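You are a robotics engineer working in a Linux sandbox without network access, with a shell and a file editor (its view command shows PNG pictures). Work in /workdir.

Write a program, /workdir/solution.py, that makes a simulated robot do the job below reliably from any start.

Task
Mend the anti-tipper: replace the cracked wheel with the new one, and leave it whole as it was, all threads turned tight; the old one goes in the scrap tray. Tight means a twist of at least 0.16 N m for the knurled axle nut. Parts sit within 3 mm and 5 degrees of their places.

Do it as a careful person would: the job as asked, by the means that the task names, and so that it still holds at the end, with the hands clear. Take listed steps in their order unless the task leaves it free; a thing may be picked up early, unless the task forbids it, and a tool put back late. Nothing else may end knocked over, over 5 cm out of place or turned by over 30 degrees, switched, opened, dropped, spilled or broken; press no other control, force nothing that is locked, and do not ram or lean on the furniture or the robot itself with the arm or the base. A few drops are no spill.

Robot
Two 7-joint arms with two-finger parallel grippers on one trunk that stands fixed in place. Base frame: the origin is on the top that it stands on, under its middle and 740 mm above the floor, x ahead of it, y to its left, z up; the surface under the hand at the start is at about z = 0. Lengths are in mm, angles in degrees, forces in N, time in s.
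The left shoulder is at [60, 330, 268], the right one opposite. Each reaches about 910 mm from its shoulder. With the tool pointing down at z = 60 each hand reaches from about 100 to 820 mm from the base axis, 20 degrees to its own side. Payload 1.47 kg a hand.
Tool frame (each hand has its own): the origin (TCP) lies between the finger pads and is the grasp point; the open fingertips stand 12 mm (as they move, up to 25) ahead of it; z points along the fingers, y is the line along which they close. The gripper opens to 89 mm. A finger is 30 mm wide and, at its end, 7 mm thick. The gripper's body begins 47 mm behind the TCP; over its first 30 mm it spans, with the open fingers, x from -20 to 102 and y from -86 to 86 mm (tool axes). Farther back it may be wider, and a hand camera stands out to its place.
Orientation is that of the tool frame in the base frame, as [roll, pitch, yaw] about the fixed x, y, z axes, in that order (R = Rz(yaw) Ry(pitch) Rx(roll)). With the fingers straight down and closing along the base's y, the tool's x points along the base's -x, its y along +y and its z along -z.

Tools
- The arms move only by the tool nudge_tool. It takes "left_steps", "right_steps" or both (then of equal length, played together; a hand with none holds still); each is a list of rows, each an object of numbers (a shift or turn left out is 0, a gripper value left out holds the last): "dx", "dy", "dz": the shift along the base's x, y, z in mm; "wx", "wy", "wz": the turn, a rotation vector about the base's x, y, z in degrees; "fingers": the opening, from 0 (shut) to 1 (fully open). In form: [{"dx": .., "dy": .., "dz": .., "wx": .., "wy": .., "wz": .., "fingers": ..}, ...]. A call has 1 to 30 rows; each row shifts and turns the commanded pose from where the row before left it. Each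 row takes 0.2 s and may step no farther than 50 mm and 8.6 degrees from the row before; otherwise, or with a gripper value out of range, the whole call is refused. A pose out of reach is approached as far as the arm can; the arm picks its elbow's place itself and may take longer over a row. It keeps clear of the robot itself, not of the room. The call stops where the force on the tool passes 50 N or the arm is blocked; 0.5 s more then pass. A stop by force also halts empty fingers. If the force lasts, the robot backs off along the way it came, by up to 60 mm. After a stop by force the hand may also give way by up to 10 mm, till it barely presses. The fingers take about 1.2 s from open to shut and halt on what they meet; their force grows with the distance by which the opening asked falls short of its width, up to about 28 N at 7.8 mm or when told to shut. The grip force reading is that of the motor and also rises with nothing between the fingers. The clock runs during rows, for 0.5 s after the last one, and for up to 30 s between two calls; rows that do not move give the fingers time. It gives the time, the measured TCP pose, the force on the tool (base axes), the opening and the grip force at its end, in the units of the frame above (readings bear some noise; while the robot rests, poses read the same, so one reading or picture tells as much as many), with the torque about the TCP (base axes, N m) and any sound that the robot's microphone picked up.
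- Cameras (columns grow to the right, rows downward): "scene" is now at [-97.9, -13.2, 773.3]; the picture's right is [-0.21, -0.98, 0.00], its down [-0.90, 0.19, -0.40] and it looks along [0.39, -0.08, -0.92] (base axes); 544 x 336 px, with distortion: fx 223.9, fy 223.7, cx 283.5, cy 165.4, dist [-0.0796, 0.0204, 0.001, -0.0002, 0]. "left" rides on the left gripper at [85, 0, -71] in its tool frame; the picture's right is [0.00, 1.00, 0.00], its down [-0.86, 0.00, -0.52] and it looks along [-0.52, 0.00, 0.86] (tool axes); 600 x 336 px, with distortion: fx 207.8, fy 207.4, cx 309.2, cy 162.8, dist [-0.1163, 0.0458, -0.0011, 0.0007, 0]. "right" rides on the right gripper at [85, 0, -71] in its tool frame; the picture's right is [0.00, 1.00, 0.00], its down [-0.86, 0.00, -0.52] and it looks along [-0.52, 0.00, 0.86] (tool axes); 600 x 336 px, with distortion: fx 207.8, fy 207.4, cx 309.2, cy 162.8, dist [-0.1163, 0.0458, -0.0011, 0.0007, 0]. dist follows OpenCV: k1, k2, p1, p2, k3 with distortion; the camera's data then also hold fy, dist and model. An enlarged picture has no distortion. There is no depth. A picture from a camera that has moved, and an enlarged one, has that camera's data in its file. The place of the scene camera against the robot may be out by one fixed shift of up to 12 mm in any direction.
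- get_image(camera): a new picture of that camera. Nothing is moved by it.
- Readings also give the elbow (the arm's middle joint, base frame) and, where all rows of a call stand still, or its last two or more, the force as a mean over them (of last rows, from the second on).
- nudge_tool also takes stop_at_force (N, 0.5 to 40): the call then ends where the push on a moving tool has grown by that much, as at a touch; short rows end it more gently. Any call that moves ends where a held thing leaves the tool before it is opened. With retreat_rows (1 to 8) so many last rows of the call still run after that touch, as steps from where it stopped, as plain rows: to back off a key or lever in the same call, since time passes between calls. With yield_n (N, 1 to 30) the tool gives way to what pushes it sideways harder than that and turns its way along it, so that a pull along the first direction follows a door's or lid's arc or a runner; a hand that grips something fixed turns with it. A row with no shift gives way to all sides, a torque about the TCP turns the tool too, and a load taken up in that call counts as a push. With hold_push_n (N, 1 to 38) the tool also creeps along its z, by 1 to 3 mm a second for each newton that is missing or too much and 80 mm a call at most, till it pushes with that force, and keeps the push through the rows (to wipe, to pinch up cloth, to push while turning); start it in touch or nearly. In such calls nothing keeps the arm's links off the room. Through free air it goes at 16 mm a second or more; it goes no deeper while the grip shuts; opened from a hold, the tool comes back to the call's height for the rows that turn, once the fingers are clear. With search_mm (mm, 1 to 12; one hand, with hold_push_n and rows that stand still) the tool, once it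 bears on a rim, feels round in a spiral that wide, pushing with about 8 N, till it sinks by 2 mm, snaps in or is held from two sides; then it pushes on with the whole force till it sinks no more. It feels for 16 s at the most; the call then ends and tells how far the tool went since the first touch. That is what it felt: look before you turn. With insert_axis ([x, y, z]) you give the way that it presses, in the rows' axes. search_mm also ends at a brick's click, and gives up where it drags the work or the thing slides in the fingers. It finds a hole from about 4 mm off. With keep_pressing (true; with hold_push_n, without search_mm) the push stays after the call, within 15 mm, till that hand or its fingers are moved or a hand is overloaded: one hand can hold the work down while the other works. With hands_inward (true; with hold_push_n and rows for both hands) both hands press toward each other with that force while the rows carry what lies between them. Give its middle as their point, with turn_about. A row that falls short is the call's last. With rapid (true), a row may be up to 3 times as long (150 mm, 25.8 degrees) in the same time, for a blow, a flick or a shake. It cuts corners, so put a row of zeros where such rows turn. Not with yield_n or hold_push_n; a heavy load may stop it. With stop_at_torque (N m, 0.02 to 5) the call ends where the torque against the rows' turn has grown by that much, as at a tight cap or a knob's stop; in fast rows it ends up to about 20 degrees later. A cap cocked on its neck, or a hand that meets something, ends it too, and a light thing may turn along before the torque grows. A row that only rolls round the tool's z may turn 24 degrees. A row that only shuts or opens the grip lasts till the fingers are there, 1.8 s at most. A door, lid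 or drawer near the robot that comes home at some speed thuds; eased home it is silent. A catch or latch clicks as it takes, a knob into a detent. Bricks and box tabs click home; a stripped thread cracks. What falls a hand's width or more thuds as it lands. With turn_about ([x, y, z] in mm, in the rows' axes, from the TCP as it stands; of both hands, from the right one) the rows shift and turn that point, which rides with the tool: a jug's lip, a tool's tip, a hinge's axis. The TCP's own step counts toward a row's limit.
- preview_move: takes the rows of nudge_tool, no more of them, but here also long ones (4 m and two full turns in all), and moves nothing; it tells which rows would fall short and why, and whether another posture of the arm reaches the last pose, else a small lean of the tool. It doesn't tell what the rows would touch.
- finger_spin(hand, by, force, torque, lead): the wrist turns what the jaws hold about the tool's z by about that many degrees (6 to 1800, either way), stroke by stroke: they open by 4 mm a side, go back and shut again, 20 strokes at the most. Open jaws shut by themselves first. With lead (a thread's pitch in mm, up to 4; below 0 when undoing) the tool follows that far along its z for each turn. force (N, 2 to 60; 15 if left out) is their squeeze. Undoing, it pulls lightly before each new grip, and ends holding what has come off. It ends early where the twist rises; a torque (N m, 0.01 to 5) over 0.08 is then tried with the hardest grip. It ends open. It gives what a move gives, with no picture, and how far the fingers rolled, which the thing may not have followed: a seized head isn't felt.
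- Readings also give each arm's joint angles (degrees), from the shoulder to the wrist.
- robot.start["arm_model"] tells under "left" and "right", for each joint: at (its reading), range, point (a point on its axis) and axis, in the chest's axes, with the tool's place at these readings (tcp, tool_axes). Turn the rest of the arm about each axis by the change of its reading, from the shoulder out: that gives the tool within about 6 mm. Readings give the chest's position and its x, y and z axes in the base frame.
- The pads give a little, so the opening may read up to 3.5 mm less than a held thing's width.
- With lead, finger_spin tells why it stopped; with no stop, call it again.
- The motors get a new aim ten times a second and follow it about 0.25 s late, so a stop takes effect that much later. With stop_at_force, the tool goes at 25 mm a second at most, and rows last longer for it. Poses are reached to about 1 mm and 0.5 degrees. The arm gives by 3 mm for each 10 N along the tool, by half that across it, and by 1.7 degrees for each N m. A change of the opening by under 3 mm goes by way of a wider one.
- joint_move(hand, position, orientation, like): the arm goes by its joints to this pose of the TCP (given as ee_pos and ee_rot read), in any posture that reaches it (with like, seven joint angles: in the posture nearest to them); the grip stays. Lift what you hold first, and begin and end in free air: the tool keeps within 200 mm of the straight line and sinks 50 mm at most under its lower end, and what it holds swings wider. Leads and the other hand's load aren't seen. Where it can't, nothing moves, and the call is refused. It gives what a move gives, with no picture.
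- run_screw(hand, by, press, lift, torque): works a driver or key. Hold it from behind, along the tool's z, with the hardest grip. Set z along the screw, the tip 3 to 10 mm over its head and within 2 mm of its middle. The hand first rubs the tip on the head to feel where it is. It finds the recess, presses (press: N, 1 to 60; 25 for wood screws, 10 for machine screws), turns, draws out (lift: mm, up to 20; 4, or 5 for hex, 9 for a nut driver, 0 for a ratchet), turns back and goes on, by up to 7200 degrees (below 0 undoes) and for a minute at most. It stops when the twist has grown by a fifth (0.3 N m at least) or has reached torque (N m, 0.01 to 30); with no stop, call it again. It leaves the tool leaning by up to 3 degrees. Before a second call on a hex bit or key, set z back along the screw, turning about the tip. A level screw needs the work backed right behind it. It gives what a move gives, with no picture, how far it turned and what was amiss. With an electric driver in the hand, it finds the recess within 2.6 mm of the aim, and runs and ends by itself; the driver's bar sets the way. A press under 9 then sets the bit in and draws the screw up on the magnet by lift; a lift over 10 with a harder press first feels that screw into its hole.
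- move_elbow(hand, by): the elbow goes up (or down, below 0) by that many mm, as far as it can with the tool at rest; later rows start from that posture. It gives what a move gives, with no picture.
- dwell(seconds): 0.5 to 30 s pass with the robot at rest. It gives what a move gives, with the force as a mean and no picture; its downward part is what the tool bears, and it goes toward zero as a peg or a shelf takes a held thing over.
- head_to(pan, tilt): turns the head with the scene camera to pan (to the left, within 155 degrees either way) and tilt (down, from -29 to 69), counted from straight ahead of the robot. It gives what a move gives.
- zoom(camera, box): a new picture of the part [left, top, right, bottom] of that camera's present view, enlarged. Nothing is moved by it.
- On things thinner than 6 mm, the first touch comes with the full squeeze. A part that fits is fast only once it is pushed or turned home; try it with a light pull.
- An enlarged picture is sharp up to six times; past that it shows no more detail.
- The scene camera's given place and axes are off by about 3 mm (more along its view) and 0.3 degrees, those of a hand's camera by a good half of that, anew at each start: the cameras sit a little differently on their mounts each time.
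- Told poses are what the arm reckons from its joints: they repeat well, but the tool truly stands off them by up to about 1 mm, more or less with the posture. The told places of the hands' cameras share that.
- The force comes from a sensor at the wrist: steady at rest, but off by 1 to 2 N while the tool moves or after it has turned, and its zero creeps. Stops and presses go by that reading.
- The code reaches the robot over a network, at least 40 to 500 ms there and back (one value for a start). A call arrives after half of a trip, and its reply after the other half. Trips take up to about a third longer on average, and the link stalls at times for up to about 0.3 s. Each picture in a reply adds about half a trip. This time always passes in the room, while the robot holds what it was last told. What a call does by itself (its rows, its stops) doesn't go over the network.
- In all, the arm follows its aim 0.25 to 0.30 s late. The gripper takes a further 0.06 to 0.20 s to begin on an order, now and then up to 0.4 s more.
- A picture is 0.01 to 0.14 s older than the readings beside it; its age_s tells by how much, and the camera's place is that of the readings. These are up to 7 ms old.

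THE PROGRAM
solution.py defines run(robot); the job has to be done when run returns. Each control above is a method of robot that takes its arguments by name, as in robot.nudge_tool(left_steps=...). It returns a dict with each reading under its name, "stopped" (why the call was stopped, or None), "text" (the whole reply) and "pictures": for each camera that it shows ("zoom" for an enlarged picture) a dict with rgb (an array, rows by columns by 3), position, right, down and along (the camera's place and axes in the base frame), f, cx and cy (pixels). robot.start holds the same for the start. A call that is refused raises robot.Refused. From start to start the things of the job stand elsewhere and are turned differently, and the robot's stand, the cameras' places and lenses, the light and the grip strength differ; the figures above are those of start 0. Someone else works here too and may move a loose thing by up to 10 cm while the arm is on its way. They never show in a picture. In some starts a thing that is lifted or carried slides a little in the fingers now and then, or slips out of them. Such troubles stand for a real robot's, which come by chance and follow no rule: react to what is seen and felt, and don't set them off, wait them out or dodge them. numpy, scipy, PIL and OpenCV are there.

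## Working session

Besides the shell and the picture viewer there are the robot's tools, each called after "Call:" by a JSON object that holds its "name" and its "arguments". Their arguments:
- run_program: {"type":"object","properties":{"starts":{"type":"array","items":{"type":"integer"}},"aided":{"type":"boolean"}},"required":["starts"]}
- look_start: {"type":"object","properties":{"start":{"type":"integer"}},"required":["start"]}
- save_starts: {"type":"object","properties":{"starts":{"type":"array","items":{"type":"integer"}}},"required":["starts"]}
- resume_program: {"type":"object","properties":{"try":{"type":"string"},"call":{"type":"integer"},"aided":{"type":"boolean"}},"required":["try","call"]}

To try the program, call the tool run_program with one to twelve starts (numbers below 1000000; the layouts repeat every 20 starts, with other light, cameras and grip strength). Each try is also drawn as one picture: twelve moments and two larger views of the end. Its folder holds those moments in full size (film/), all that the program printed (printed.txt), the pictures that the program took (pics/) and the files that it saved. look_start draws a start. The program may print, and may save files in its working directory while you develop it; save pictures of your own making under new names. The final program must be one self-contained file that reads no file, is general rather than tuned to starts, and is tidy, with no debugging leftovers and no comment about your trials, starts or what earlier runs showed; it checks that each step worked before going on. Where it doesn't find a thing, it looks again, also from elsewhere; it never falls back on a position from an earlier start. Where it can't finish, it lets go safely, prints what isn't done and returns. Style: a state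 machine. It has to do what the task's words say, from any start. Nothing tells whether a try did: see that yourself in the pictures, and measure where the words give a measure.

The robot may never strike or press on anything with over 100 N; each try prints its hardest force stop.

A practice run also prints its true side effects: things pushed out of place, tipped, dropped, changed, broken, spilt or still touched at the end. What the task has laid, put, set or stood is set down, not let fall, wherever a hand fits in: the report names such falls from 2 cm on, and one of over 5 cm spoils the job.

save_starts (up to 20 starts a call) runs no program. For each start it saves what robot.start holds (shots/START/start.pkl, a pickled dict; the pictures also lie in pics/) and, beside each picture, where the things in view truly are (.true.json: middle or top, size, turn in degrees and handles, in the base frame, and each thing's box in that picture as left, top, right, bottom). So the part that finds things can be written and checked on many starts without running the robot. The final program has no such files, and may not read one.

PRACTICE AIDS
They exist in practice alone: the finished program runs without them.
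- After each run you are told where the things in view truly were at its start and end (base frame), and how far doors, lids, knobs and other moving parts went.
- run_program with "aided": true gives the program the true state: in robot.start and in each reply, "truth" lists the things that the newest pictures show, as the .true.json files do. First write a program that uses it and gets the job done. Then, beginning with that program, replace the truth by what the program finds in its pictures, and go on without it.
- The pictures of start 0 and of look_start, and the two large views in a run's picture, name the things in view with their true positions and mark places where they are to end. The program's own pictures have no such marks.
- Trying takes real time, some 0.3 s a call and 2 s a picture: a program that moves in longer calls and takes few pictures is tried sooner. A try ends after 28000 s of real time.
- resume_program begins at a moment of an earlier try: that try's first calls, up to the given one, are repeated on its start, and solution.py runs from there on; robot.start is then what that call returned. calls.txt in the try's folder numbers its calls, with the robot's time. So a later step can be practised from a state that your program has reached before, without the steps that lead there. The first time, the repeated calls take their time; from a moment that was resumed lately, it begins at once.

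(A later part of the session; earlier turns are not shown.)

```bash
cd /workdir && cat src/d_job.py
```

```text
# ---------------------------------------------------------------------------- the job

SURE_MATCH = 0.8        # for a part that may be anywhere and in any pose
GOOD_MATCH = 0.7        # for a part that may be anywhere on the table
FAIR_MATCH = 0.58       # for a part in the one place where it is looked for
POOR_MATCH = 0.3        # for a part that the fingers may hide
ATTEMPTS = 12
WORK_CENTRE, WORK_REACH = np.array([200.0, 20.0, 0.0]), np.array([230.0, 340.0, 0.0])


class State(Enum):
    SURVEY = 'find the work'
    CAP_OFF = 'take off the cap'
    NUT_OFF = 'take off the nut'
    SCRAP = 'lay the cracked wheel in the scrap tray'
    WHEEL_ON = 'put on the new wheel'
    NUT_ON = 'put on the nut'
    TIGHTEN = 'tighten the nut'
    CAP_ON = 'put on the cap'
    CHECK = 'check the finished work'
    DONE = 'nothing'


class Job:
    def __init__(self, robot):
        self.robot = robot
        self.arms = [Arm(robot, 'left'), Arm(robot, 'right')]
        self.scene = Camera(robot, 'scene')
        self.axle = self.tray = self.room = None
        self.mounted = [OLD_WHEEL, NUT, CAP]
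        self.scrapped = False   # whether the cracked wheel has been laid down in the tray
        self.last_seen = {NEW_WHEEL: WORK_CENTRE}
        self.first_view = self.view = None      # the scene camera's
        self.earlier = {}       # for each part, the scene camera's views from before it was last lifted
        self.setbacks = 0       # in the present state

    # ------------------------------------------------------------------ looking

    def survey(self):
        """Move the hands out of the scene camera's way and map the table."""
        for arm in self.arms:
            arm.go_home()
        self.view = self.scene.close_up(self.scene.wide(), WORK_CENTRE, WORK_REACH)
        self.tray = spot_tray(self.view, WORK_CENTRE, 360) or self.tray
        if self.axle is not None:
            self.room = Room(self.axle, self.tray, self.mounted)
            for part in sorted(self.last_seen, key=lambda part: -part.radius):
                if part not in self.mounted and not self.holder(part):
                    for centre in self.candidates(self.view, part, WORK_CENTRE, 420)[:1]:
                        self.room.lying[part] = Place(centre, UP)
            self.room.map(self.view)
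        return self.view

    def views(self):
        """Views of the table, for as long as more are asked for: from the head, then from each hand."""
        yield self.survey()
        for y in (360, 120, -60):
            for arm in self.arms:
                self.park_others(arm)
                arm.go(*arm.ways_over(np.r_[320, arm.side * y, 320, 0, 0, 0])[0])
                yield arm.look()

    def candidates(self, view, part, centre, half):
        """Where the part may be lying, the likeliest first."""
        earlier = self.earlier.get(part, ()) if view is self.view else ()
        found = [(score, self.room.landing(part, view.position, place))
                 for score, place in spot(view, part, centre, half, part.half, earlier)]
        found.sort(key=lambda pair: (300 + np.linalg.norm((pair[1] - self.last_seen[part])[:2])) / pair[0])
        return [place for _, place in found if np.linalg.norm(place[:2] - self.axle) > 12]

    def see_lying(self, arm, part, centre):
        """The exact place of the part if it lies at or near `centre`, or None."""
        wide = arm.look()
        self.room.carve(wide)
        guesses = [centre, *self.candidates(wide, part, centre, 120)[:2]]
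        for propped, enough in ((False, GOOD_MATCH), (True, SURE_MATCH)):
            best = Place(centre, UP)
            for guess in guesses:
                if best.match < SURE_MATCH:
                    view = arm.camera.close_up(wide, guess, 1.3 * part.radius + 8)
                    place = fit_resting(view, part, guess, self.room.floor(part, guess), propped)
                    best = max(best, place, key=lambda place: place.match)
            if best.match >= enough:
                self.last_seen[part] = best.centre
                self.room.enter(part, best)
                return best
        return None

    def still_lies(self, arm, part, place):
        """Whether the part shows in this place between the open fingers."""
        view = arm.look(place.centre, part.radius + 8)
        return fit(view, [part], place, (2, 2, 0.5, 2, 2, 2)).match > POOR_MATCH

    def see_on_axle(self, arm, part):
        """The part's exact place on the axle, at whatever height, or None."""
        view = arm.look(at_height(arm.axle, part.seat + 5), part.radius + 6)
        places = [fit(view, [part], Place(at_height(arm.axle, z), UP), (0.5, 0.5, 8, 2, 2, 0.1))
                  for z in np.arange(part.seat, STUD_TOP + part.half, 10)]
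        places = [place for place in places if place.match > FAIR_MATCH and place.centre[2] > part.seat - 4
                  and np.linalg.norm(place.centre[:2] - arm.axle) < 3]
        return max(places, key=lambda place: place.match, default=None)

    def see_held(self, arm):
        """The exact place of the part in the fingers, or None; a part that has slid gets its hold set right."""
        part, pose = arm.load.part, arm.pose
        centre, axes = to_base(pose, arm.load.centre), orientation(pose).as_matrix()
        view = arm.look(centre, part.radius + 8)
        swivels = Rotation.from_rotvec([side * tilt * axes[:, 1] for tilt in part.tilts for side in (1, -1)], True)
        place = max((fit(view, [part], Place(centre, axis), (5, 0.5, 3, 2, 10, 2), axes) for axis in swivels.apply(UP)),
                    key=lambda place: place.support)
        if place.match < FAIR_MATCH:
            return None
        if place.tilt > 4 or np.linalg.norm(place.centre - centre) > 4:
            arm.load = arm.load.as_seen(place, pose)
        return place

    def calibrate(self, arm):
        """Look at the axle from two opposite sides; that tells both its place and the camera's error."""
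        sightings = []
        for side in (-90, 90):
            self.travel([Option(3 * abs(turn), np.r_[self.axle, TRAVEL_Z, 0, 0, side + turn], Hold.square(CAP))
                         for turn in range(-30, 31, 15)], [arm])
            wide = arm.look()
            rough = spot(wide, OLD_WHEEL, self.axle, 40, OLD_WHEEL.seat)
            if not rough:
                raise Setback('the axle is not where it was seen')
            view = arm.camera.close_up(wide, rough[0][1] + 10 * UP, 36)
            place = fit(view, self.mounted, Place(rough[0][1], UP), (8, 8, 4, 0.3, 0.3, 0.1))
            if place.match < GOOD_MATCH:
                raise Setback('the wheel, nut and cap do not show clearly')
            sightings.append((place.centre, arm.camera.carrier))
        terms = np.vstack([np.hstack([np.eye(3)[:, :2], carrier]) for _, carrier in sightings])
        values = np.concatenate([centre - OLD_WHEEL.seat * UP for centre, _ in sightings])
        answer = np.linalg.lstsq(terms, values, rcond=None)[0]
        arm.axle, arm.camera.error = answer[:2], arm.camera.error + answer[2:]

    # ------------------------------------------------------------------ planning

    def holder(self, part):
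        return next((arm for arm in self.arms if arm.load and arm.load.part is part), None)

    def park_others(self, arm):
        for other in self.arms:
            if other is not arm:
                other.go_home()

    def crowding(self, pose, hold):
        """The cost of what stands near the hand in this pose."""
        points = to_base(pose, hand_points(hold.width, hold.opening))
        clear = np.sort(self.room.clearance(points, hold.part, to_base(pose, hold.centre)))
        return (np.mean(np.clip(10 - clear[:12], 0, 40) ** 2) / 12 + 20 * (clear[0] < 2) + np.sum(clear < 0) / 4
                + 1000 * (points[:, 2].min() < 0.5))

    def brushes(self, way, hold):
        """Whether the hand may touch something on this way."""
        poses = [pose for a, b in zip(way, way[1:]) for pose in poses_between(a, b, 40, 20) if pose[2] < HIGH_Z]
        return any(self.crowding(pose, hold) > 20 for pose in poses)

    def route(self, arm, goal, hold):
        """A way over the pose from which the hand can get down to it, or None."""
        ways = sorted(arm.ways_over(goal), key=lambda way: self.brushes(way, hold))
        return next((way for way in ways if arm.reaches([*way, goal])), None)

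    def plan(self, options, arms):
        """Of the options and the arms, the best pair that is in reach; and the way there."""
        options = [Option(cost + self.crowding(pose, hold), pose, hold) for cost, pose, hold in options]
        for _ in range(25):
            arm, best = min(((arm, arm.choose(options)) for arm in arms), key=lambda pair: pair[1].cost)
            if best.cost > 500:
                break
            self.park_others(arm)
            arm.rise()
            way = self.route(arm, best.pose, best.hold)
            if way:
                return arm, best, way
            arm.failed.append(best.pose)
        raise Setback(f'no hand can reach the place for the {best.hold.part.name}')

    def travel(self, options, arms):
        """Bring the best arm over the best option's pose; returns the arm, the pose and the hold."""
        arm, (_, goal, hold), way = self.plan(options, arms)
        with arm.trying(goal):
            if self.brushes(way, hold):
                arm.go(*way, step=5, stop_at_force=10)
            else:
                arm.go(*way)
        return arm, goal, hold

    def over_axle(self, hold, arms):
        """Bring one of the arms over the axle, headed so that it can work there with this hold."""
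        seat = at_height(self.axle, hold.part.seat)
        arm, *_ = self.travel([Option(0, hold.pose(seat, hold.lean, heading), hold) for heading in HEADINGS], arms)
        arm.go(shifted(arm.aim, at_height(arm.axle - self.axle, 0)))
        return arm

    def ways_to_take(self, part, place, reluctance):
        """Options for taking a lying part, and at an extra cost those that only bring it into the open."""
        direct = grasps(part, place, Grip.ACROSS)
        shift = self.room.way_out(part, place) - 5 * UP
        drags = [Option(cost + self.crowding(shifted(pose, shift), hold), pose, hold)
                 for cost, pose, hold in touches(part, place)]
        drags_tray = place.tilt == 0 and self.room.floor(part, place.centre) == TRAY_FLOOR
        extra = reluctance + 30 * drags_tray + min(option.cost for option in direct)
        return direct + [Option(cost + extra, *rest) for cost, *rest in drags + grasps(part, place, Grip.FACES)]

    def tray_spots(self):
        along = turn_2d(self.tray.yaw)[:, 0]
        return [(abs(shift) / 18, at_height(self.tray.centre + shift * along, TRAY_FLOOR)) for shift in (0, 18, -18)]

    # ------------------------------------------------------------------ handling

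    def close_in(self, arm, part):
        """From over the axle, bring the open fingers round the part there."""
        arm.open(part.opening)
        place = self.see_on_axle(arm, part)
        if place is None:
            arm.failed.append(with_z(arm.aim, part.seat + part.depth))
            raise Setback(f'the {part.name} does not show on the axle')
        arm.ease_to(np.r_[arm.axle, place.centre[2] + part.depth, 0, 0, arm.aim[5]])
        return place

    def reach_for(self, part, spots):
        """Bring over the axle the arm that can best take the part from there to one of the spots."""
        hold = Hold.square(part)
        return self.over_axle(hold, [self.plan(hold.settings(spots), self.arms)[0]])

    def take(self, arm, hold):
        arm.grip(hold)
        self.earlier[hold.part] = self.first_view, self.view

    def lift_off(self, arm, part):
        self.take(arm, Hold.square(part))
        arm.go(with_z(arm.aim, STUD_TOP + part.half + part.depth + 8), step=4, stop_at_force=20)
        self.mounted.remove(part)
        self.last_seen[part] = arm.pose[:3]
        arm.rise()

    def find_lying(self, part):
        """Look for a loose part till a hand's camera sees it closely."""
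        tried = []
        for view in self.views():
            for centre in self.candidates(view, part, WORK_CENTRE, 420)[:3]:
                if all(np.linalg.norm(centre - other) > 20 for other in tried):
                    tried.append(centre)
                    with suppress(Setback):
                        arm, goal, _ = self.travel(grasps(part, Place(centre, UP), Grip.ACROSS), self.arms)
                        arm.open(part.opening)
                        place = self.see_lying(arm, part, centre)
                        if place:
                            return place
                        arm.failed.append(goal)
        raise Setback(f'the {part.name} does not show anywhere in reach')

    def come_at(self, part, reluctance):
        """Bring the fingers round a lying part or onto it, following it if it is moved."""
        place = self.find_lying(part)
        for _ in range(5):
            arm, goal, hold = self.travel(self.ways_to_take(part, place, reluctance), self.arms)
            arm.open(max(hold.opening, part.opening))
            planned, place = place, self.see_lying(arm, part, place.centre)
            if place is None:
                arm.failed.append(goal)
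                raise Setback(f'the {part.name} is no longer where it was seen')
            goal = shifted(goal, place.centre - planned.centre)
            if place.is_near(planned) and arm.reaches([goal]):
                arm.open(hold.opening)
                with arm.trying(goal):
                    arm.ease_to(shifted(goal, (2 * part.stand(place.tilt) + 10) * UP))
                if hold.grip is Grip.TOP or self.still_lies(arm, part, place):
                    arm.ease_to(goal)
                    return arm, hold, place
        arm.failed.append(goal)
        raise Setback(f'the {part.name} keeps moving')

    def pick_up(self, part):
        """Take a lying part across its diameter; one that is hemmed in is first brought into the open."""
        for reluctance in (30 - 10 * self.setbacks, 30, 30, np.inf):
            arm, hold, place = self.come_at(part, reluctance)
            if hold.grip is Grip.TOP:
                arm.drag(self.room.way_out(part, place))
                continue
            self.take(arm, hold.as_seen(place, arm.aim))
            arm.rise()
            if hold.grip is Grip.FACES:
                self.set_aside(arm)
            else:
                break
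        return arm

    def set_down(self, arm, goal):
        """Lower the load till it bears at about this pose, and let go."""
        part = arm.load.part
        self.last_seen[part] = goal[:3]
        arm.ease_to(with_z(goal, goal[2] + 14))
        if arm.move(with_z(goal, goal[2] - 10), step=1.2, stop_at_force=3):
            arm.failed.append(goal)
            raise Setback(f'nothing bears the {part.name}')
        arm.open(arm.load.opening)
        arm.rise()

    def set_aside(self, arm):
        """Set the load down on a bare part of the table, as near to upright as the hand can turn it."""
        part = arm.load.part
        _, goal, hold = self.travel(arm.load.settings(self.room.free_spots()), [arm])
        below = square_grid(to_base(goal, hold.centre), part.radius + 8, 2.0)
        if goal[4] > -30 and arm.look().kinds(below, 0)['table'].mean() < 0.5:
            arm.failed.append(goal)
            raise Setback(f'the place for the {part.name} is not bare')
        self.set_down(arm, goal)

    def fetch(self, part):
        """Bring the part over the axle, upright and firmly held; returns the arm and the part's place."""
        for _ in range(6):
            arm = self.holder(part)
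            if arm:
                self.survey()
            else:
                arm = self.pick_up(part)
            if -45 <= arm.load.lean <= 35 and arm.load.overhang(arm.load.lean) < part.half:
                self.over_axle(arm.load, [arm])
                place = self.see_held(arm)
                if place and place.tilt < 4 and -4 < part.half - arm.load.overhang(arm.load.lean) < part.half + 4:
                    return arm, place
            self.set_aside(arm)
        raise Setback(f'the {part.name} does not sit square in the fingers')

    def put_on(self, part, height):
        """Set the part on the axle with its middle at `height`, and look that it is there."""
        if part in self.mounted:
            arm = self.over_axle(Hold.square(part), self.arms)
            below = self.close_in(arm, part).centre[2] - arm.aim[2]
            arm.grip(Hold.square(part))
        else:
            arm, place = self.fetch(part)
            below = place.centre[2] - arm.pose[2]
            mouth = place.centre - part.half * place.axis
            arm.go(np.r_[arm.pose[:2] + arm.axle - mouth[:2], arm.aim[2:]])
        arm.move(with_z(arm.aim, height - below), step=3, stop_at_force=3)
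        for _ in range(3):
            arm.nudge([{'dz': 0.0}] * 10, hold_push_n=part.push, search_mm=4, insert_axis=[0, 0, -1])
            arm.aim = arm.pose
            if arm.pose[2] + below < height + 2.5:
                break
        else:
            raise Setback(f'the {part.name} does not go down on the axle')
        arm.open(part.opening)
        if abs(arm.aim[4]) > 15:
            self.over_axle(Hold.square(part), [arm])
        place = self.see_on_axle(arm, part)
        if place is None or place.centre[2] > height + 1.3 or place.tilt > 5:
            raise Setback(f'the {part.name} does not sit in its place')
        if part not in self.mounted:
            self.mounted.append(part)

    def is_on_axle(self, part):
        """Look for the part on the axle, from a second side if it does not show from the first."""
        for _ in range(2):
            arm = self.over_axle(Hold.square(part), self.arms)
            if self.see_on_axle(arm, part):
                return True
            arm.failed.append(with_z(arm.aim, part.seat + part.depth))
        del arm.failed[-1]
        return False

    def recover(self, part):
        """After a setback: free the hands, and find out whether the part in work is on the axle."""
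        for arm in self.arms:
            arm.lift_clear()
        if part and not (part is OLD_WHEEL and NEW_WHEEL in self.mounted):
            there = not self.holder(part) and self.is_on_axle(part)
            self.mounted[:] = [other for other in self.mounted if other is not part] + [part] * there
            self.last_seen.setdefault(part, at_height(self.axle, 0))

    # ------------------------------------------------------------------ the states

    def find_work(self):
        self.robot.head_to(pan=0, tilt=67)
        for view in self.views():
            found = spot(view, OLD_WHEEL, WORK_CENTRE, 400, OLD_WHEEL.seat)
            if found:
                break
        else:
            raise Setback('the cracked wheel does not show')
        self.axle = found[0][1][:2]
        view = self.survey()
        for arm in self.arms:
            self.calibrate(arm)
        self.axle = np.mean([arm.axle for arm in self.arms], 0)
        for _, place in spot(view, OLD_WHEEL, self.axle, 30, OLD_WHEEL.seat)[:1]:
            self.scene.error[:2] += place[:2] - self.axle
        self.first_view = self.survey()
        return State.CAP_OFF

    def take_off_cap(self):
        self.survey()
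        if CAP in self.mounted:
            arm = self.reach_for(CAP, self.room.free_spots())
            self.close_in(arm, CAP)
            self.lift_off(arm, CAP)
        if self.holder(CAP):
            self.set_aside(self.holder(CAP))
        return State.NUT_OFF

    def take_off_nut(self):
        self.survey()
        if NUT in self.mounted:
            arm = self.reach_for(NUT, self.room.free_spots())
            for _ in range(8):
                self.close_in(arm, NUT)
                if 'come off' in arm.spin(-720, force=60):
                    break
            else:
                raise Setback('the nut does not come off')
            self.lift_off(arm, NUT)
        if self.holder(NUT):
            self.set_aside(self.holder(NUT))
        return State.SCRAP

    def scrap_wheel(self):
        self.tray = next(filter(None, (spot_tray(view, WORK_CENTRE, 360) for view in self.views())), None)
        if self.tray is None:
            raise Setback('the scrap tray does not show')
        self.room.tray = self.tray
        if self.scrapped and self.wheel_in_tray():
            return State.CHECK if CAP in self.mounted else State.WHEEL_ON
        if OLD_WHEEL in self.mounted:
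            arm = self.reach_for(OLD_WHEEL, self.tray_spots())
            self.close_in(arm, OLD_WHEEL)
            self.lift_off(arm, OLD_WHEEL)
        self.scrapped = self.wheel_in_tray()
        arm = self.holder(OLD_WHEEL) or self.pick_up(OLD_WHEEL)
        for _ in range(4):
            _, goal, _ = self.travel(arm.load.settings(self.tray_spots()), [arm])
            planned = self.tray
            self.tray = self.room.tray = spot_tray(arm.look(), planned.centre, 120) or planned
            shift = at_height(self.tray.centre - planned.centre, 0)
            if (np.linalg.norm(shift) < 6 and abs(near_angle(2 * (self.tray.yaw - planned.yaw), 0)) < 20
                    and arm.reaches([shifted(goal, shift)])):
                self.set_down(arm, shifted(goal, shift))
                self.scrapped = True
                return State.SCRAP
        raise Setback('the scrap tray keeps moving')

    def wheel_in_tray(self):
        place = self.room.lying.get(OLD_WHEEL)
        return place is not None and self.tray.beyond(place.centre) < 6 - OLD_WHEEL.radius

    def put_on_wheel(self):
        self.put_on(NEW_WHEEL, NEW_WHEEL.seat)
        return State.NUT_ON

    def put_on_nut(self):
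        self.put_on(NUT, NUT.seat + THREAD_LENGTH)
        return State.TIGHTEN

    def tighten_nut(self):
        if NUT not in self.mounted:
            return State.NUT_ON
        hold = Hold.square(NUT)
        arm = self.over_axle(hold, [min(self.arms, key=lambda arm: np.linalg.norm(arm.aim[:2] - self.axle))])
        for _ in range(8):
            self.close_in(arm, NUT)
            if 'twist' in arm.spin(720, force=30, torque=0.25):
                break
        if self.close_in(arm, NUT).centre[2] > NUT.seat + 1.3:
            arm.spin(-360, force=60)
            raise Setback('the nut does not run down its thread')
        self.over_axle(hold, [arm])
        self.close_in(arm, NUT)
        idle = arm.twist()
        arm.grip(hold)
        peak = idle
        for _ in range(10):
            arm.move(arm.aim - [0, 0, 0, 0, 0, 4])
            peak = max(peak, arm.twist())
        arm.open(NUT.opening)
        twist = peak - max(idle, arm.twist())
        if twist < TIGHT + 0.03:
            raise Setback(f'the nut took only {twist:.2f} N m')
        print(f'The nut is tight: {twist:.2f} N m.')
        return State.CAP_ON

    def put_on_cap(self):
        self.put_on(CAP, CAP.seat)
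        return State.CHECK

    def check(self):
        self.survey()
        if not self.wheel_in_tray():
            return State.SCRAP
        if CAP not in self.mounted:
            return State.CAP_ON
        arm = self.over_axle(Hold.square(CAP), self.arms)
        seat = at_height(arm.axle, NEW_WHEEL.seat)
        place = fit(arm.look(seat + 10 * UP, 36), [NEW_WHEEL, NUT, CAP], Place(seat, UP), (1, 1, 3, 2, 2, 0.1))
        arm.go_home()
        if place.match < FAIR_MATCH or np.linalg.norm(place.centre - seat) > 3 or place.tilt > 5:
            raise Setback('the wheel, nut and cap do not show in their places')
        return State.DONE

    def run(self):
        steps = {State.SURVEY: (self.find_work, None),
                 State.CAP_OFF: (self.take_off_cap, CAP),
                 State.NUT_OFF: (self.take_off_nut, NUT),
                 State.SCRAP: (self.scrap_wheel, OLD_WHEEL),
                 State.WHEEL_ON: (self.put_on_wheel, NEW_WHEEL),
                 State.NUT_ON: (self.put_on_nut, NUT),
                 State.TIGHTEN: (self.tighten_nut, NUT),
                 State.CAP_ON: (self.put_on_cap, CAP),
                 State.CHECK: (self.check, CAP)}
        visits = dict.fromkeys(steps, 0)
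        state = State.SURVEY
        while state is not State.DONE and visits[state] < ATTEMPTS:
            visits[state] += 1
            step, part = steps[state]
            try:
                if self.setbacks:
                    self.recover(part)
                state, self.setbacks = step(), 0
                for arm in self.arms:
                    arm.failed.clear()
            except (Setback, self.robot.Refused) as trouble:
                print(f'While trying to {state.value}: {trouble}.')
                self.setbacks += 1
        if state is State.DONE:
            print('The anti-tipper is mended.')
        else:
            self.give_up(list(steps)[list(steps).index(state):])

    def give_up(self, left_over):
        """Set down what the hands hold, move them clear, and tell what is left to do."""
        for arm in self.arms * 3:
            try:
                arm.lift_clear()
                if arm.load:
                    self.set_aside(arm)
                arm.go_home()
            except (Setback, self.robot.Refused) as trouble:
                print(f'While moving clear: {trouble}.')
        print('Not done:', '; '.join(state.value for state in left_over))


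def run(robot):
    Job(robot).run()
```

```bash
cd /workdir && cat src/a_parts.py src/c_arm.py
```

```text
"""Replace the cracked wheel of the anti-tipper with the new one.

A state machine takes off the cap, the knurled nut and the cracked wheel, lays the wheel in the
scrap tray, and puts on the new wheel, the nut and the cap. Things are found roughly with the
scene camera and then closely with a hand's camera. Each state checks its own result, and is
tried again from a fresh look when something was moved, missed or dropped.

Lengths are in mm and angles in degrees. A pose is [x, y, z, roll, lean, heading]: with the three
angles at zero the fingers point down and the hand's camera is on the +x side of them; heading
turns the hand about the vertical, and lean tips the wrist toward the camera's side.
"""
from contextlib import contextmanager, suppress
from dataclasses import dataclass, replace
from enum import Enum
from functools import cache
from itertools import product
from typing import NamedTuple

import cv2
import numpy as np
from scipy.spatial.transform import Rotation

UP = np.array([0.0, 0.0, 1.0])
SPARE_OPENING = 15.0    # how much wider than a part the fingers open


class Setback(Exception):
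    """A step did not work out."""


# ---------------------------------------------------------------------------- the parts

class Body(NamedTuple):
    """A convex piece of a part, given by circles as (radius, height)."""
    outline: tuple      # the corners of its profile
    rims: tuple         # the circles that show on its faces


@dataclass(frozen=True)
class Part:
    """A round part; its heights are counted from its middle, along its axis."""
    name: str
    bodies: tuple       # from the bottom up
    rings: tuple        # (inner radius, outer radius, kind of colour) as it shows from above
    face: float         # height at which these rings lie
    seat: float         # height of its middle above the table when it is on the axle
    depth: float        # how far ahead of the TCP its middle is held
    push: float         # force that sets it on the axle, N
    tilts: tuple        # tilts at which it may come to rest

    @property
    def circles(self):
        return [circle for body in self.bodies for circle in body.outline + body.rims]

    @property
    def radius(self):
        return max(radius for radius, _ in self.circles)

    @property
    def half(self):
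        return max(height for _, height in self.circles)

    @property
    def opening(self):
        return 2 * self.radius + SPARE_OPENING

    def stand(self, tilt):
        """How high its middle is over its lowest point at this tilt."""
        cos, sin = np.cos(np.radians(tilt)), abs(np.sin(np.radians(tilt)))
        return max(radius * sin - height * cos for radius, height in self.circles)


def both_faces(circles):
    return tuple((radius, side * height) for radius, height in circles for side in (1, -1))


WHEEL = Body(both_faces(((28.8, 2.5), (28.4, 5.5), (27.4, 7.8), (25.4, 9.7), (22.5, 10.5), (19.3, 10.6))),
             both_faces(((19.3, 10.6), (9.7, 11.2))))
COLLAR = Body(((9.3, -7.0), (9.3, -3.9)), ((9.3, -7.0), (4.15, -6.6)))
KNURL = Body(((13.5, -2.9), (13.5, 7.0)), ((13.5, -2.9), (13.5, 7.0), (4.15, 6.8)))
DOME = Body(((8.9, -7.2), (8.9, 3.6), (7.1, 7.2)), ((7.1, 7.2), (8.9, -7.2), (4.0, -5.4)))

OLD_WHEEL = Part('cracked wheel', (WHEEL,), ((20, 26, 'brown'), (14, 17, 'dark'), (31, 35, 'not brown')),
                 face=11.0, seat=55.0, depth=14.0, push=6.0, tilts=(0, 30, 60, 90))
NEW_WHEEL = Part('new wheel', (WHEEL,), ((20, 25, 'pale'), (11, 17, 'dark'), (31, 35, 'not pale')),
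                 face=11.0, seat=55.0, depth=14.0, push=6.0, tilts=(0, 30, 60, 90))
NUT = Part('axle nut', (COLLAR, KNURL), ((5, 12, 'grey'), (16, 20, 'table')),
           face=7.0, seat=74.0, depth=20.0, push=6.0, tilts=(0, 90, 180))
CAP = Part('axle cap', (DOME,), ((0, 8, 'red'), (15, 20, 'not red')),
           face=0.0, seat=88.8, depth=20.0, push=14.0, tilts=(0, 90, 120, 180))

BAR_TOP, STUD_TOP = 44.0, 91.0
THREAD_LENGTH = 7.5             # how far above its seat the nut leaves the thread
PITCH = 1.25
TIGHT = 0.16                    # N m
TRAY_HALF = np.array([70.0, 55.0])
TRAY_FLOOR, TRAY_WALL, TRAY_RIM = 4.0, 4.0, 30.0


# ---------------------------------------------------------------------------- moving

FULL_OPENING = 89.0
TRAVEL_Z = 140.0        # TCP height at which fingers and load clear the work
HIGH_Z = 230.0          # TCP height from which the hand goes straight home
WRIST_RANGE = 150.0     # the hand's heading stays this near to the arm's own direction
EASY_POSTURE = [0, 0, 0, 90, 0, 90, 0]
HEADINGS = range(-180, 180, 15)
LEANS = (0, 12, -12, 24, -24, 35, -35, -45, -55, -65)


def orientation(pose):
    return Rotation.from_euler('xyz', pose[..., 3:] + [180, 0, 0], degrees=True)


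def to_base(pose, points):
    return pose[:3] + orientation(pose).apply(points)


def with_z(pose, z):
    return np.r_[pose[:2], z, pose[3:]]


def shifted(pose, shift):
    return np.r_[pose[:3] + shift, pose[3:]]


def near_angle(angle, reference):
    return reference + (angle - reference + 180) % 360 - 180


def fingertip(opening):
    """How far the fingertips stand ahead of the TCP."""
    return np.interp(opening, [30, 45, 57, 70, 89], [25.2, 23.8, 21.8, 18.6, 12.5])


@cache
def hand_points(width, opening):
    """Points of the gripper and wrist, in the tool frame, as the fingers shut from `opening` to `width`."""
    gap, tip = opening / 2, fingertip(width)
    boxes = [((-15, 15), (width / 2, gap + 7), (tip - 12, tip)),        # fingertip
             ((-15, 15), (gap, gap + 14), (tip - 40, tip - 12)),        # finger
             ((-15, 15), (gap, gap + 26), (tip - 55, tip - 40)),        # link
             ((-15, 15), (gap, gap + 43), (-85, tip - 55)),             # knuckle
             ((-22, 22), (0, 54), (-82, -47)),                          # palm
             ((22, 104), (0, 22), (-115, -50)),                         # camera
             ((-57, -22), (0, 17), (-120, -82)),                        # block at the back
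             ((-42, 42), (0, 54), (-180, -82)),                         # body
             ((-55, 55), (0, 55), (-240, -180))]                        # wrist
    return np.array([(x, side * y, z) for box in boxes for side in (1, -1) for x, y, z in product(
        *(np.linspace(low, high, min(2 + int((high - low) / 12), 6)) for low, high in box))])


def poses_between(start, goal, step, turn):
    count = max(np.linalg.norm(goal[:3] - start[:3]) / step, np.abs(goal[3:] - start[3:]).sum() / turn, 1)
    return np.linspace(start, goal, int(np.ceil(count)) + 1)


def rows_between(start, goal, step, turn=8.2):
    way = poses_between(start, goal, step, turn)
    turned = orientation(way)
    steps = np.hstack([np.diff(way[:, :3], axis=0), (turned[1:] * turned[:-1].inv()).as_rotvec(degrees=True)])
    return [dict(zip(('dx', 'dy', 'dz', 'wx', 'wy', 'wz'), row)) for row in steps.tolist()]


class Grip(Enum):
    ACROSS = 'across its diameter'
    FACES = 'by its faces'
    TOP = 'with the shut fingertips on top of it'


@dataclass
class Hold:
    """How the hand has a part: the part's middle in the tool frame, and the lean that stands it upright."""
    part: Part
    centre: np.ndarray
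    lean: float
    grip: Grip = Grip.ACROSS

    @classmethod
    def square(cls, part):
        return cls(part, np.array([0, 0, part.depth]), 0.0)

    @property
    def width(self):
        return {Grip.ACROSS: 2 * self.part.radius, Grip.FACES: 2 * self.part.half, Grip.TOP: 0}[self.grip]

    @property
    def opening(self):
        return self.width + SPARE_OPENING if self.width else 0

    def as_seen(self, place, pose):
        """This hold, with the part and the hand where they are."""
        centre, axis = orientation(pose).inv().apply([place.centre - pose[:3], place.axis])
        return replace(self, centre=centre * [1, 0, 1], lean=round(np.degrees(np.arctan2(-axis[0], -axis[2]))))

    def stand(self, lean):
        """How high the part's middle is over its lowest point at this lean."""
        return self.part.stand(90 if self.grip is Grip.FACES else lean - self.lean)

    def overhang(self, lean):
        """How far the fingertips come below the part's middle at this lean."""
        cos, sin = np.cos(np.radians(lean)), np.sin(np.radians(lean))
        return (fingertip(self.width) - self.centre[2]) * cos + 15 * abs(sin) - self.centre[0] * sin

    def pose(self, centre, lean, heading):
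        """The pose that brings the part's middle to `centre`, or as near as keeps the fingertips off its floor."""
        pose = np.r_[centre, 0, lean, heading]
        lift = max(self.overhang(lean) + 2 - self.stand(lean), 0)
        return shifted(pose, lift * UP - orientation(pose).apply(self.centre))

    def awkwardness(self, lean):
        """The cost of setting the part down at this lean: it should end upright, with the hand leaning little."""
        tilt = abs(near_angle(lean - self.lean, 0)) if self.grip is Grip.ACROSS else 0
        return (lean / 20) ** 2 + tilt / 6 + max(tilt - 22, 0) / 3

    def settings(self, spots):
        """Options for setting the part down at one of the spots."""
        leans = {*LEANS, np.clip(self.lean, min(LEANS), max(LEANS))}
        return [Option(cost + self.awkwardness(lean), self.pose(spot + self.stand(lean) * UP, lean, heading), self)
                for cost, spot in spots for lean in leans for heading in HEADINGS]


class Option(NamedTuple):
    """A way to bring the hand to a part, and what speaks against it."""
    cost: float
    pose: np.ndarray
    hold: Hold


def grasps(part, place, grip):
    """Options for taking a lying part with this grip."""
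    if grip is Grip.FACES:
        ways = [(place.bearing + turn, 0) for turn in (90, -90) if abs(place.tilt - 90) < 10]
    elif 0 < place.tilt < 180:
        ways = [(place.bearing, place.tilt), (place.bearing + 180, -place.tilt)]
    else:
        ways = [(heading, place.tilt) for heading in HEADINGS]
    options = []
    for (heading, tilt), lean, along in product(ways, LEANS, (-10, -5, 0, 5, 10)):
        hold = Hold(part, np.array([along, 0, part.depth]), lean - tilt, grip)
        cost = 2 * bool(lean) + (lean / 20) ** 2 + abs(along - np.clip(lean / 3, -10, 10)) / 3
        options.append(Option(cost + min(map(hold.awkwardness, LEANS)), hold.pose(place.centre, lean, heading), hold))
    return options


def touches(part, place):
    """Options for bringing the shut fingertips just over the top of a lying part."""
    points = place.circles(part.circles).reshape(-1, 3)
    top = points[points[:, 2] > points[:, 2].max() - 1].mean(0) + 4 * UP
    options = []
    for heading, lean in product(HEADINGS, LEANS):
        tip = np.array([15 * np.sign(lean), 0, fingertip(0)])
        pose = np.r_[top, 0, lean, heading]
        pose = shifted(pose, -orientation(pose).apply(tip))
        options.append(Option(2 * bool(lean) + (lean / 20) ** 2, pose, Hold(part, tip, 0, Grip.TOP)))
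    return options


class Camera:
    """A camera, with the colour that the table has in it and the error of its told place."""

    def __init__(self, robot, name):
        self.robot, self.name = robot, name
        self.table = np.array([4.7, -0.16, -0.2], np.float32)
        self.error = np.zeros(3)        # in the axes of what carries the camera
        self.carrier = np.eye(3)

    def wide(self):
        picture = self.robot.get_image(camera=self.name)['pictures'][self.name]
        table = table_colour(picture)
        self.table = self.table if table is None else table
        return View(picture, self.table, -self.carrier @ self.error)

    def close_up(self, wide, centre, reach):
        """An enlarged view of all that lies within `reach` (x, y, z) of `centre` in the wide view."""
        corners = centre + (np.indices((2, 2, 2)).reshape(3, -1).T * 2 - 1) * reach
        pixels = np.clip(wide.project(corners), 0, wide.size)
        low, high = pixels.min(0), pixels.max(0)
        half = wide.size / 2 * np.clip(((high - low) / wide.size).max(), 1 / 6, 1)
        middle = np.clip((low + high) / 2, half, wide.size - half)
        reply = self.robot.zoom(camera=self.name, box=[int(edge) for edge in (*(middle - half), *(middle + half))])
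        return View(reply['pictures']['zoom'], self.table, -self.carrier @ self.error)


class Arm:
    def __init__(self, robot, name):
        self.robot, self.name = robot, name
        model = robot.start['arm_model'][name]
        self.shoulder = np.array(model['point'][0][:2])
        self.side = np.sign(self.shoulder[1])
        self.wrist_sense = -np.sign(np.dot(model['axis'][6], model['tool_axes'][2]))
        self.home = np.array([300.0, self.side * 360, 350, 0, 0, 0])
        self.camera = Camera(robot, name)
        self.reply = robot.start
        self.aim = self.pose        # the commanded pose
        self.load = None            # the hold on the part in the fingers
        self.axle = None            # where this arm finds the axle
        self.failed = []            # poses that have not worked out

    def read(self, key):
        return np.asarray(self.reply[f'{self.name}_{key}'], float)

    def bearing(self, point):
        return np.degrees(np.arctan2(point[1] - self.shoulder[1], point[0] - self.shoulder[0]))

    @property
    def pose(self):
        position, (roll, lean, heading) = self.read('ee_pos'), self.read('ee_rot')
        wound = self.bearing(position) + self.wrist_sense * self.read('joint angles')[6]
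        return np.r_[position, near_angle(roll, 180) - 180, lean, near_angle(heading, wound)]

    @property
    def is_home(self):
        return np.abs(self.aim - self.home).max() < 1

    def choose(self, options):
        """The option that suits this arm best, with its heading wound to suit the wrist."""
        costs, poses = np.array([option.cost for option in options]), np.array([option.pose for option in options])
        bearings = self.bearing(poses.T)
        poses = np.column_stack([poses[:, :5], near_angle(poses[:, 5], bearings)])
        folded = np.clip(300 - np.linalg.norm(poses[:, :2] - self.shoulder, axis=1), 0, None)
        costs = (costs + (folded / 35) ** 2 + np.abs(poses[:, 5] - self.aim[5]) / 100
                 + 1.5 * (poses[:, 1] * self.side < 0) + 3 * self.is_home
                 + 50 * sum((np.abs(poses - other) < [15, 15, 15, 5, 8, 25]).all(1) for other in self.failed))
        costs[np.abs(poses[:, 5] - bearings) > WRIST_RANGE] = np.inf
        return Option(costs.min(), poses[costs.argmin()], options[costs.argmin()].hold)

    @contextmanager
    def trying(self, pose):
        """Remember the pose as one to shun if what is done with it does not work out."""
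        try:
            yield
        except Setback:
            self.failed.append(pose)
            raise

    def look(self, centre=None, reach=None):
        """The hand camera's wide view, or its close-up of a place."""
        self.camera.carrier = orientation(self.pose).as_matrix()
        wide = self.camera.wide()
        return wide if centre is None else self.camera.close_up(wide, centre, reach)

    def nudge(self, rows, **options):
        """Play rows; tells whether they ran without a stop."""
        self.reply = self.robot.nudge_tool(**{f'{self.name}_steps': rows}, **options)
        if self.reply['stopped']:
            self.aim = self.pose
        if self.load and self.read('opening') < self.load.width / 2:
            part, self.load = self.load.part, None
            raise Setback(f'the {part.name} has left the fingers')
        return not self.reply['stopped']

    def move(self, goal, step=None, **options):
        """Go straight toward a pose; tells whether that ran without a stop."""
        start = self.aim if self.is_at(self.aim, 1.5) else self.pose
        rows = rows_between(start, goal, step or (20 if self.load else 45))
        free = all(self.nudge(rows[i:i + 30], **options) for i in range(0, len(rows), 30))
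        self.aim = goal if free and self.is_at(goal, 5) else self.pose
        return free

    def is_at(self, goal, tolerance):
        miss = self.pose - goal
        return np.abs(miss[:3]).max() < tolerance and np.abs(near_angle(miss[3:], 0)).max() < 0.6 * tolerance

    def go(self, *way, **options):
        """Go through the poses and arrive at the last."""
        for goal in way:
            if np.abs(goal - self.aim).max() > 0.2:
                if not (self.move(goal, **options) and self.is_at(goal, 5 if goal is way[-1] else 25)):
                    raise Setback(f'the {self.name} hand was held up')

    def ease_to(self, goal):
        with self.trying(goal):
            self.go(goal, step=5, stop_at_force=6)

    def rise(self):
        """Go up to travel height, or as near to it as the arm can."""
        if self.aim[2] < TRAVEL_Z - 1 and not self.move(with_z(self.aim, TRAVEL_Z), step=5, stop_at_force=20):
            raise Setback(f'the {self.name} hand is caught')

    def lift_clear(self):
        """Rise; a hand that is caught lets go and draws back along its fingers first."""
        try:
            self.rise()
        except Setback:
            self.open(self.load.opening if self.load else self.read('opening'))
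            self.move(np.r_[to_base(self.aim, [0, 0, -25]), self.aim[3:]], step=5, stop_at_force=20)
            self.rise()

    def open(self, opening):
        self.load = None
        self.nudge([{'fingers': min(opening / FULL_OPENING, 1.0)}])

    def grip(self, hold):
        self.nudge([{'fingers': 0.0}])
        if abs(self.read('opening') + 1 - hold.width) > 3.5:
            self.open(hold.opening)
            self.failed.append(self.aim)
            raise Setback(f'the fingers missed the {hold.part.name}')
        self.load = hold

    def drag(self, shift):
        """Press lightly on what is under the fingertips, and slide it along."""
        rows = rows_between(self.aim, shifted(self.aim, shift), 3)
        self.nudge([{'dz': 0.0}] * 10 + rows, hold_push_n=6, insert_axis=[0, 0, -1], stop_at_force=25)
        self.aim = self.pose

    def spin(self, by, **options):
        self.load = None
        self.reply = self.robot.finger_spin(hand=self.name, by=by, lead=float(np.sign(by) * PITCH), **options)
        self.aim = self.pose
        return self.reply['text']

    def twist(self):
        """The torque on the hand about the vertical, N m."""
        return float(self.read('wrist_torque')[2])

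    def reaches(self, way):
        rows = [row for a, b in zip([self.aim, *way], way) for row in rows_between(a, b, 600, 120)]
        return 'every row is in reach' in self.robot.preview_move(**{f'{self.name}_steps': rows})['text']

    def ways_over(self, goal):
        """Ways to travel height over a pose: the direct one, and one that turns the hand in front of the trunk."""
        over = with_z(goal, max(goal[2], TRAVEL_Z))
        start = with_z(self.aim, max(self.aim[2], min(over[2], HIGH_Z)))
        end = with_z(goal, max(over[2], min(start[2], HIGH_Z)))
        front = [230, np.clip(goal[1], -120, 120), TRAVEL_Z + 20, 0, 0]
        return [start, end, over], [np.r_[front, start[5]], np.r_[front, end[5]], over]

    def go_home(self):
        """Park the hand out of the way, and undo any twist that the arm has got into."""
        if not self.is_home:
            self.rise()
            ways = self.ways_over(self.home)
            self.go(*next((way for way in ways if self.reaches(way)), ways[-1]))
            if np.abs(self.read('joint angles')[[0, 2, 4]]).max() > 60:
                with suppress(self.robot.Refused):
                    self.reply = self.robot.joint_move(hand=self.name, position=self.home[:3].tolist(),
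                                                       orientation=[180, 0, 0], like=EASY_POSTURE)
```

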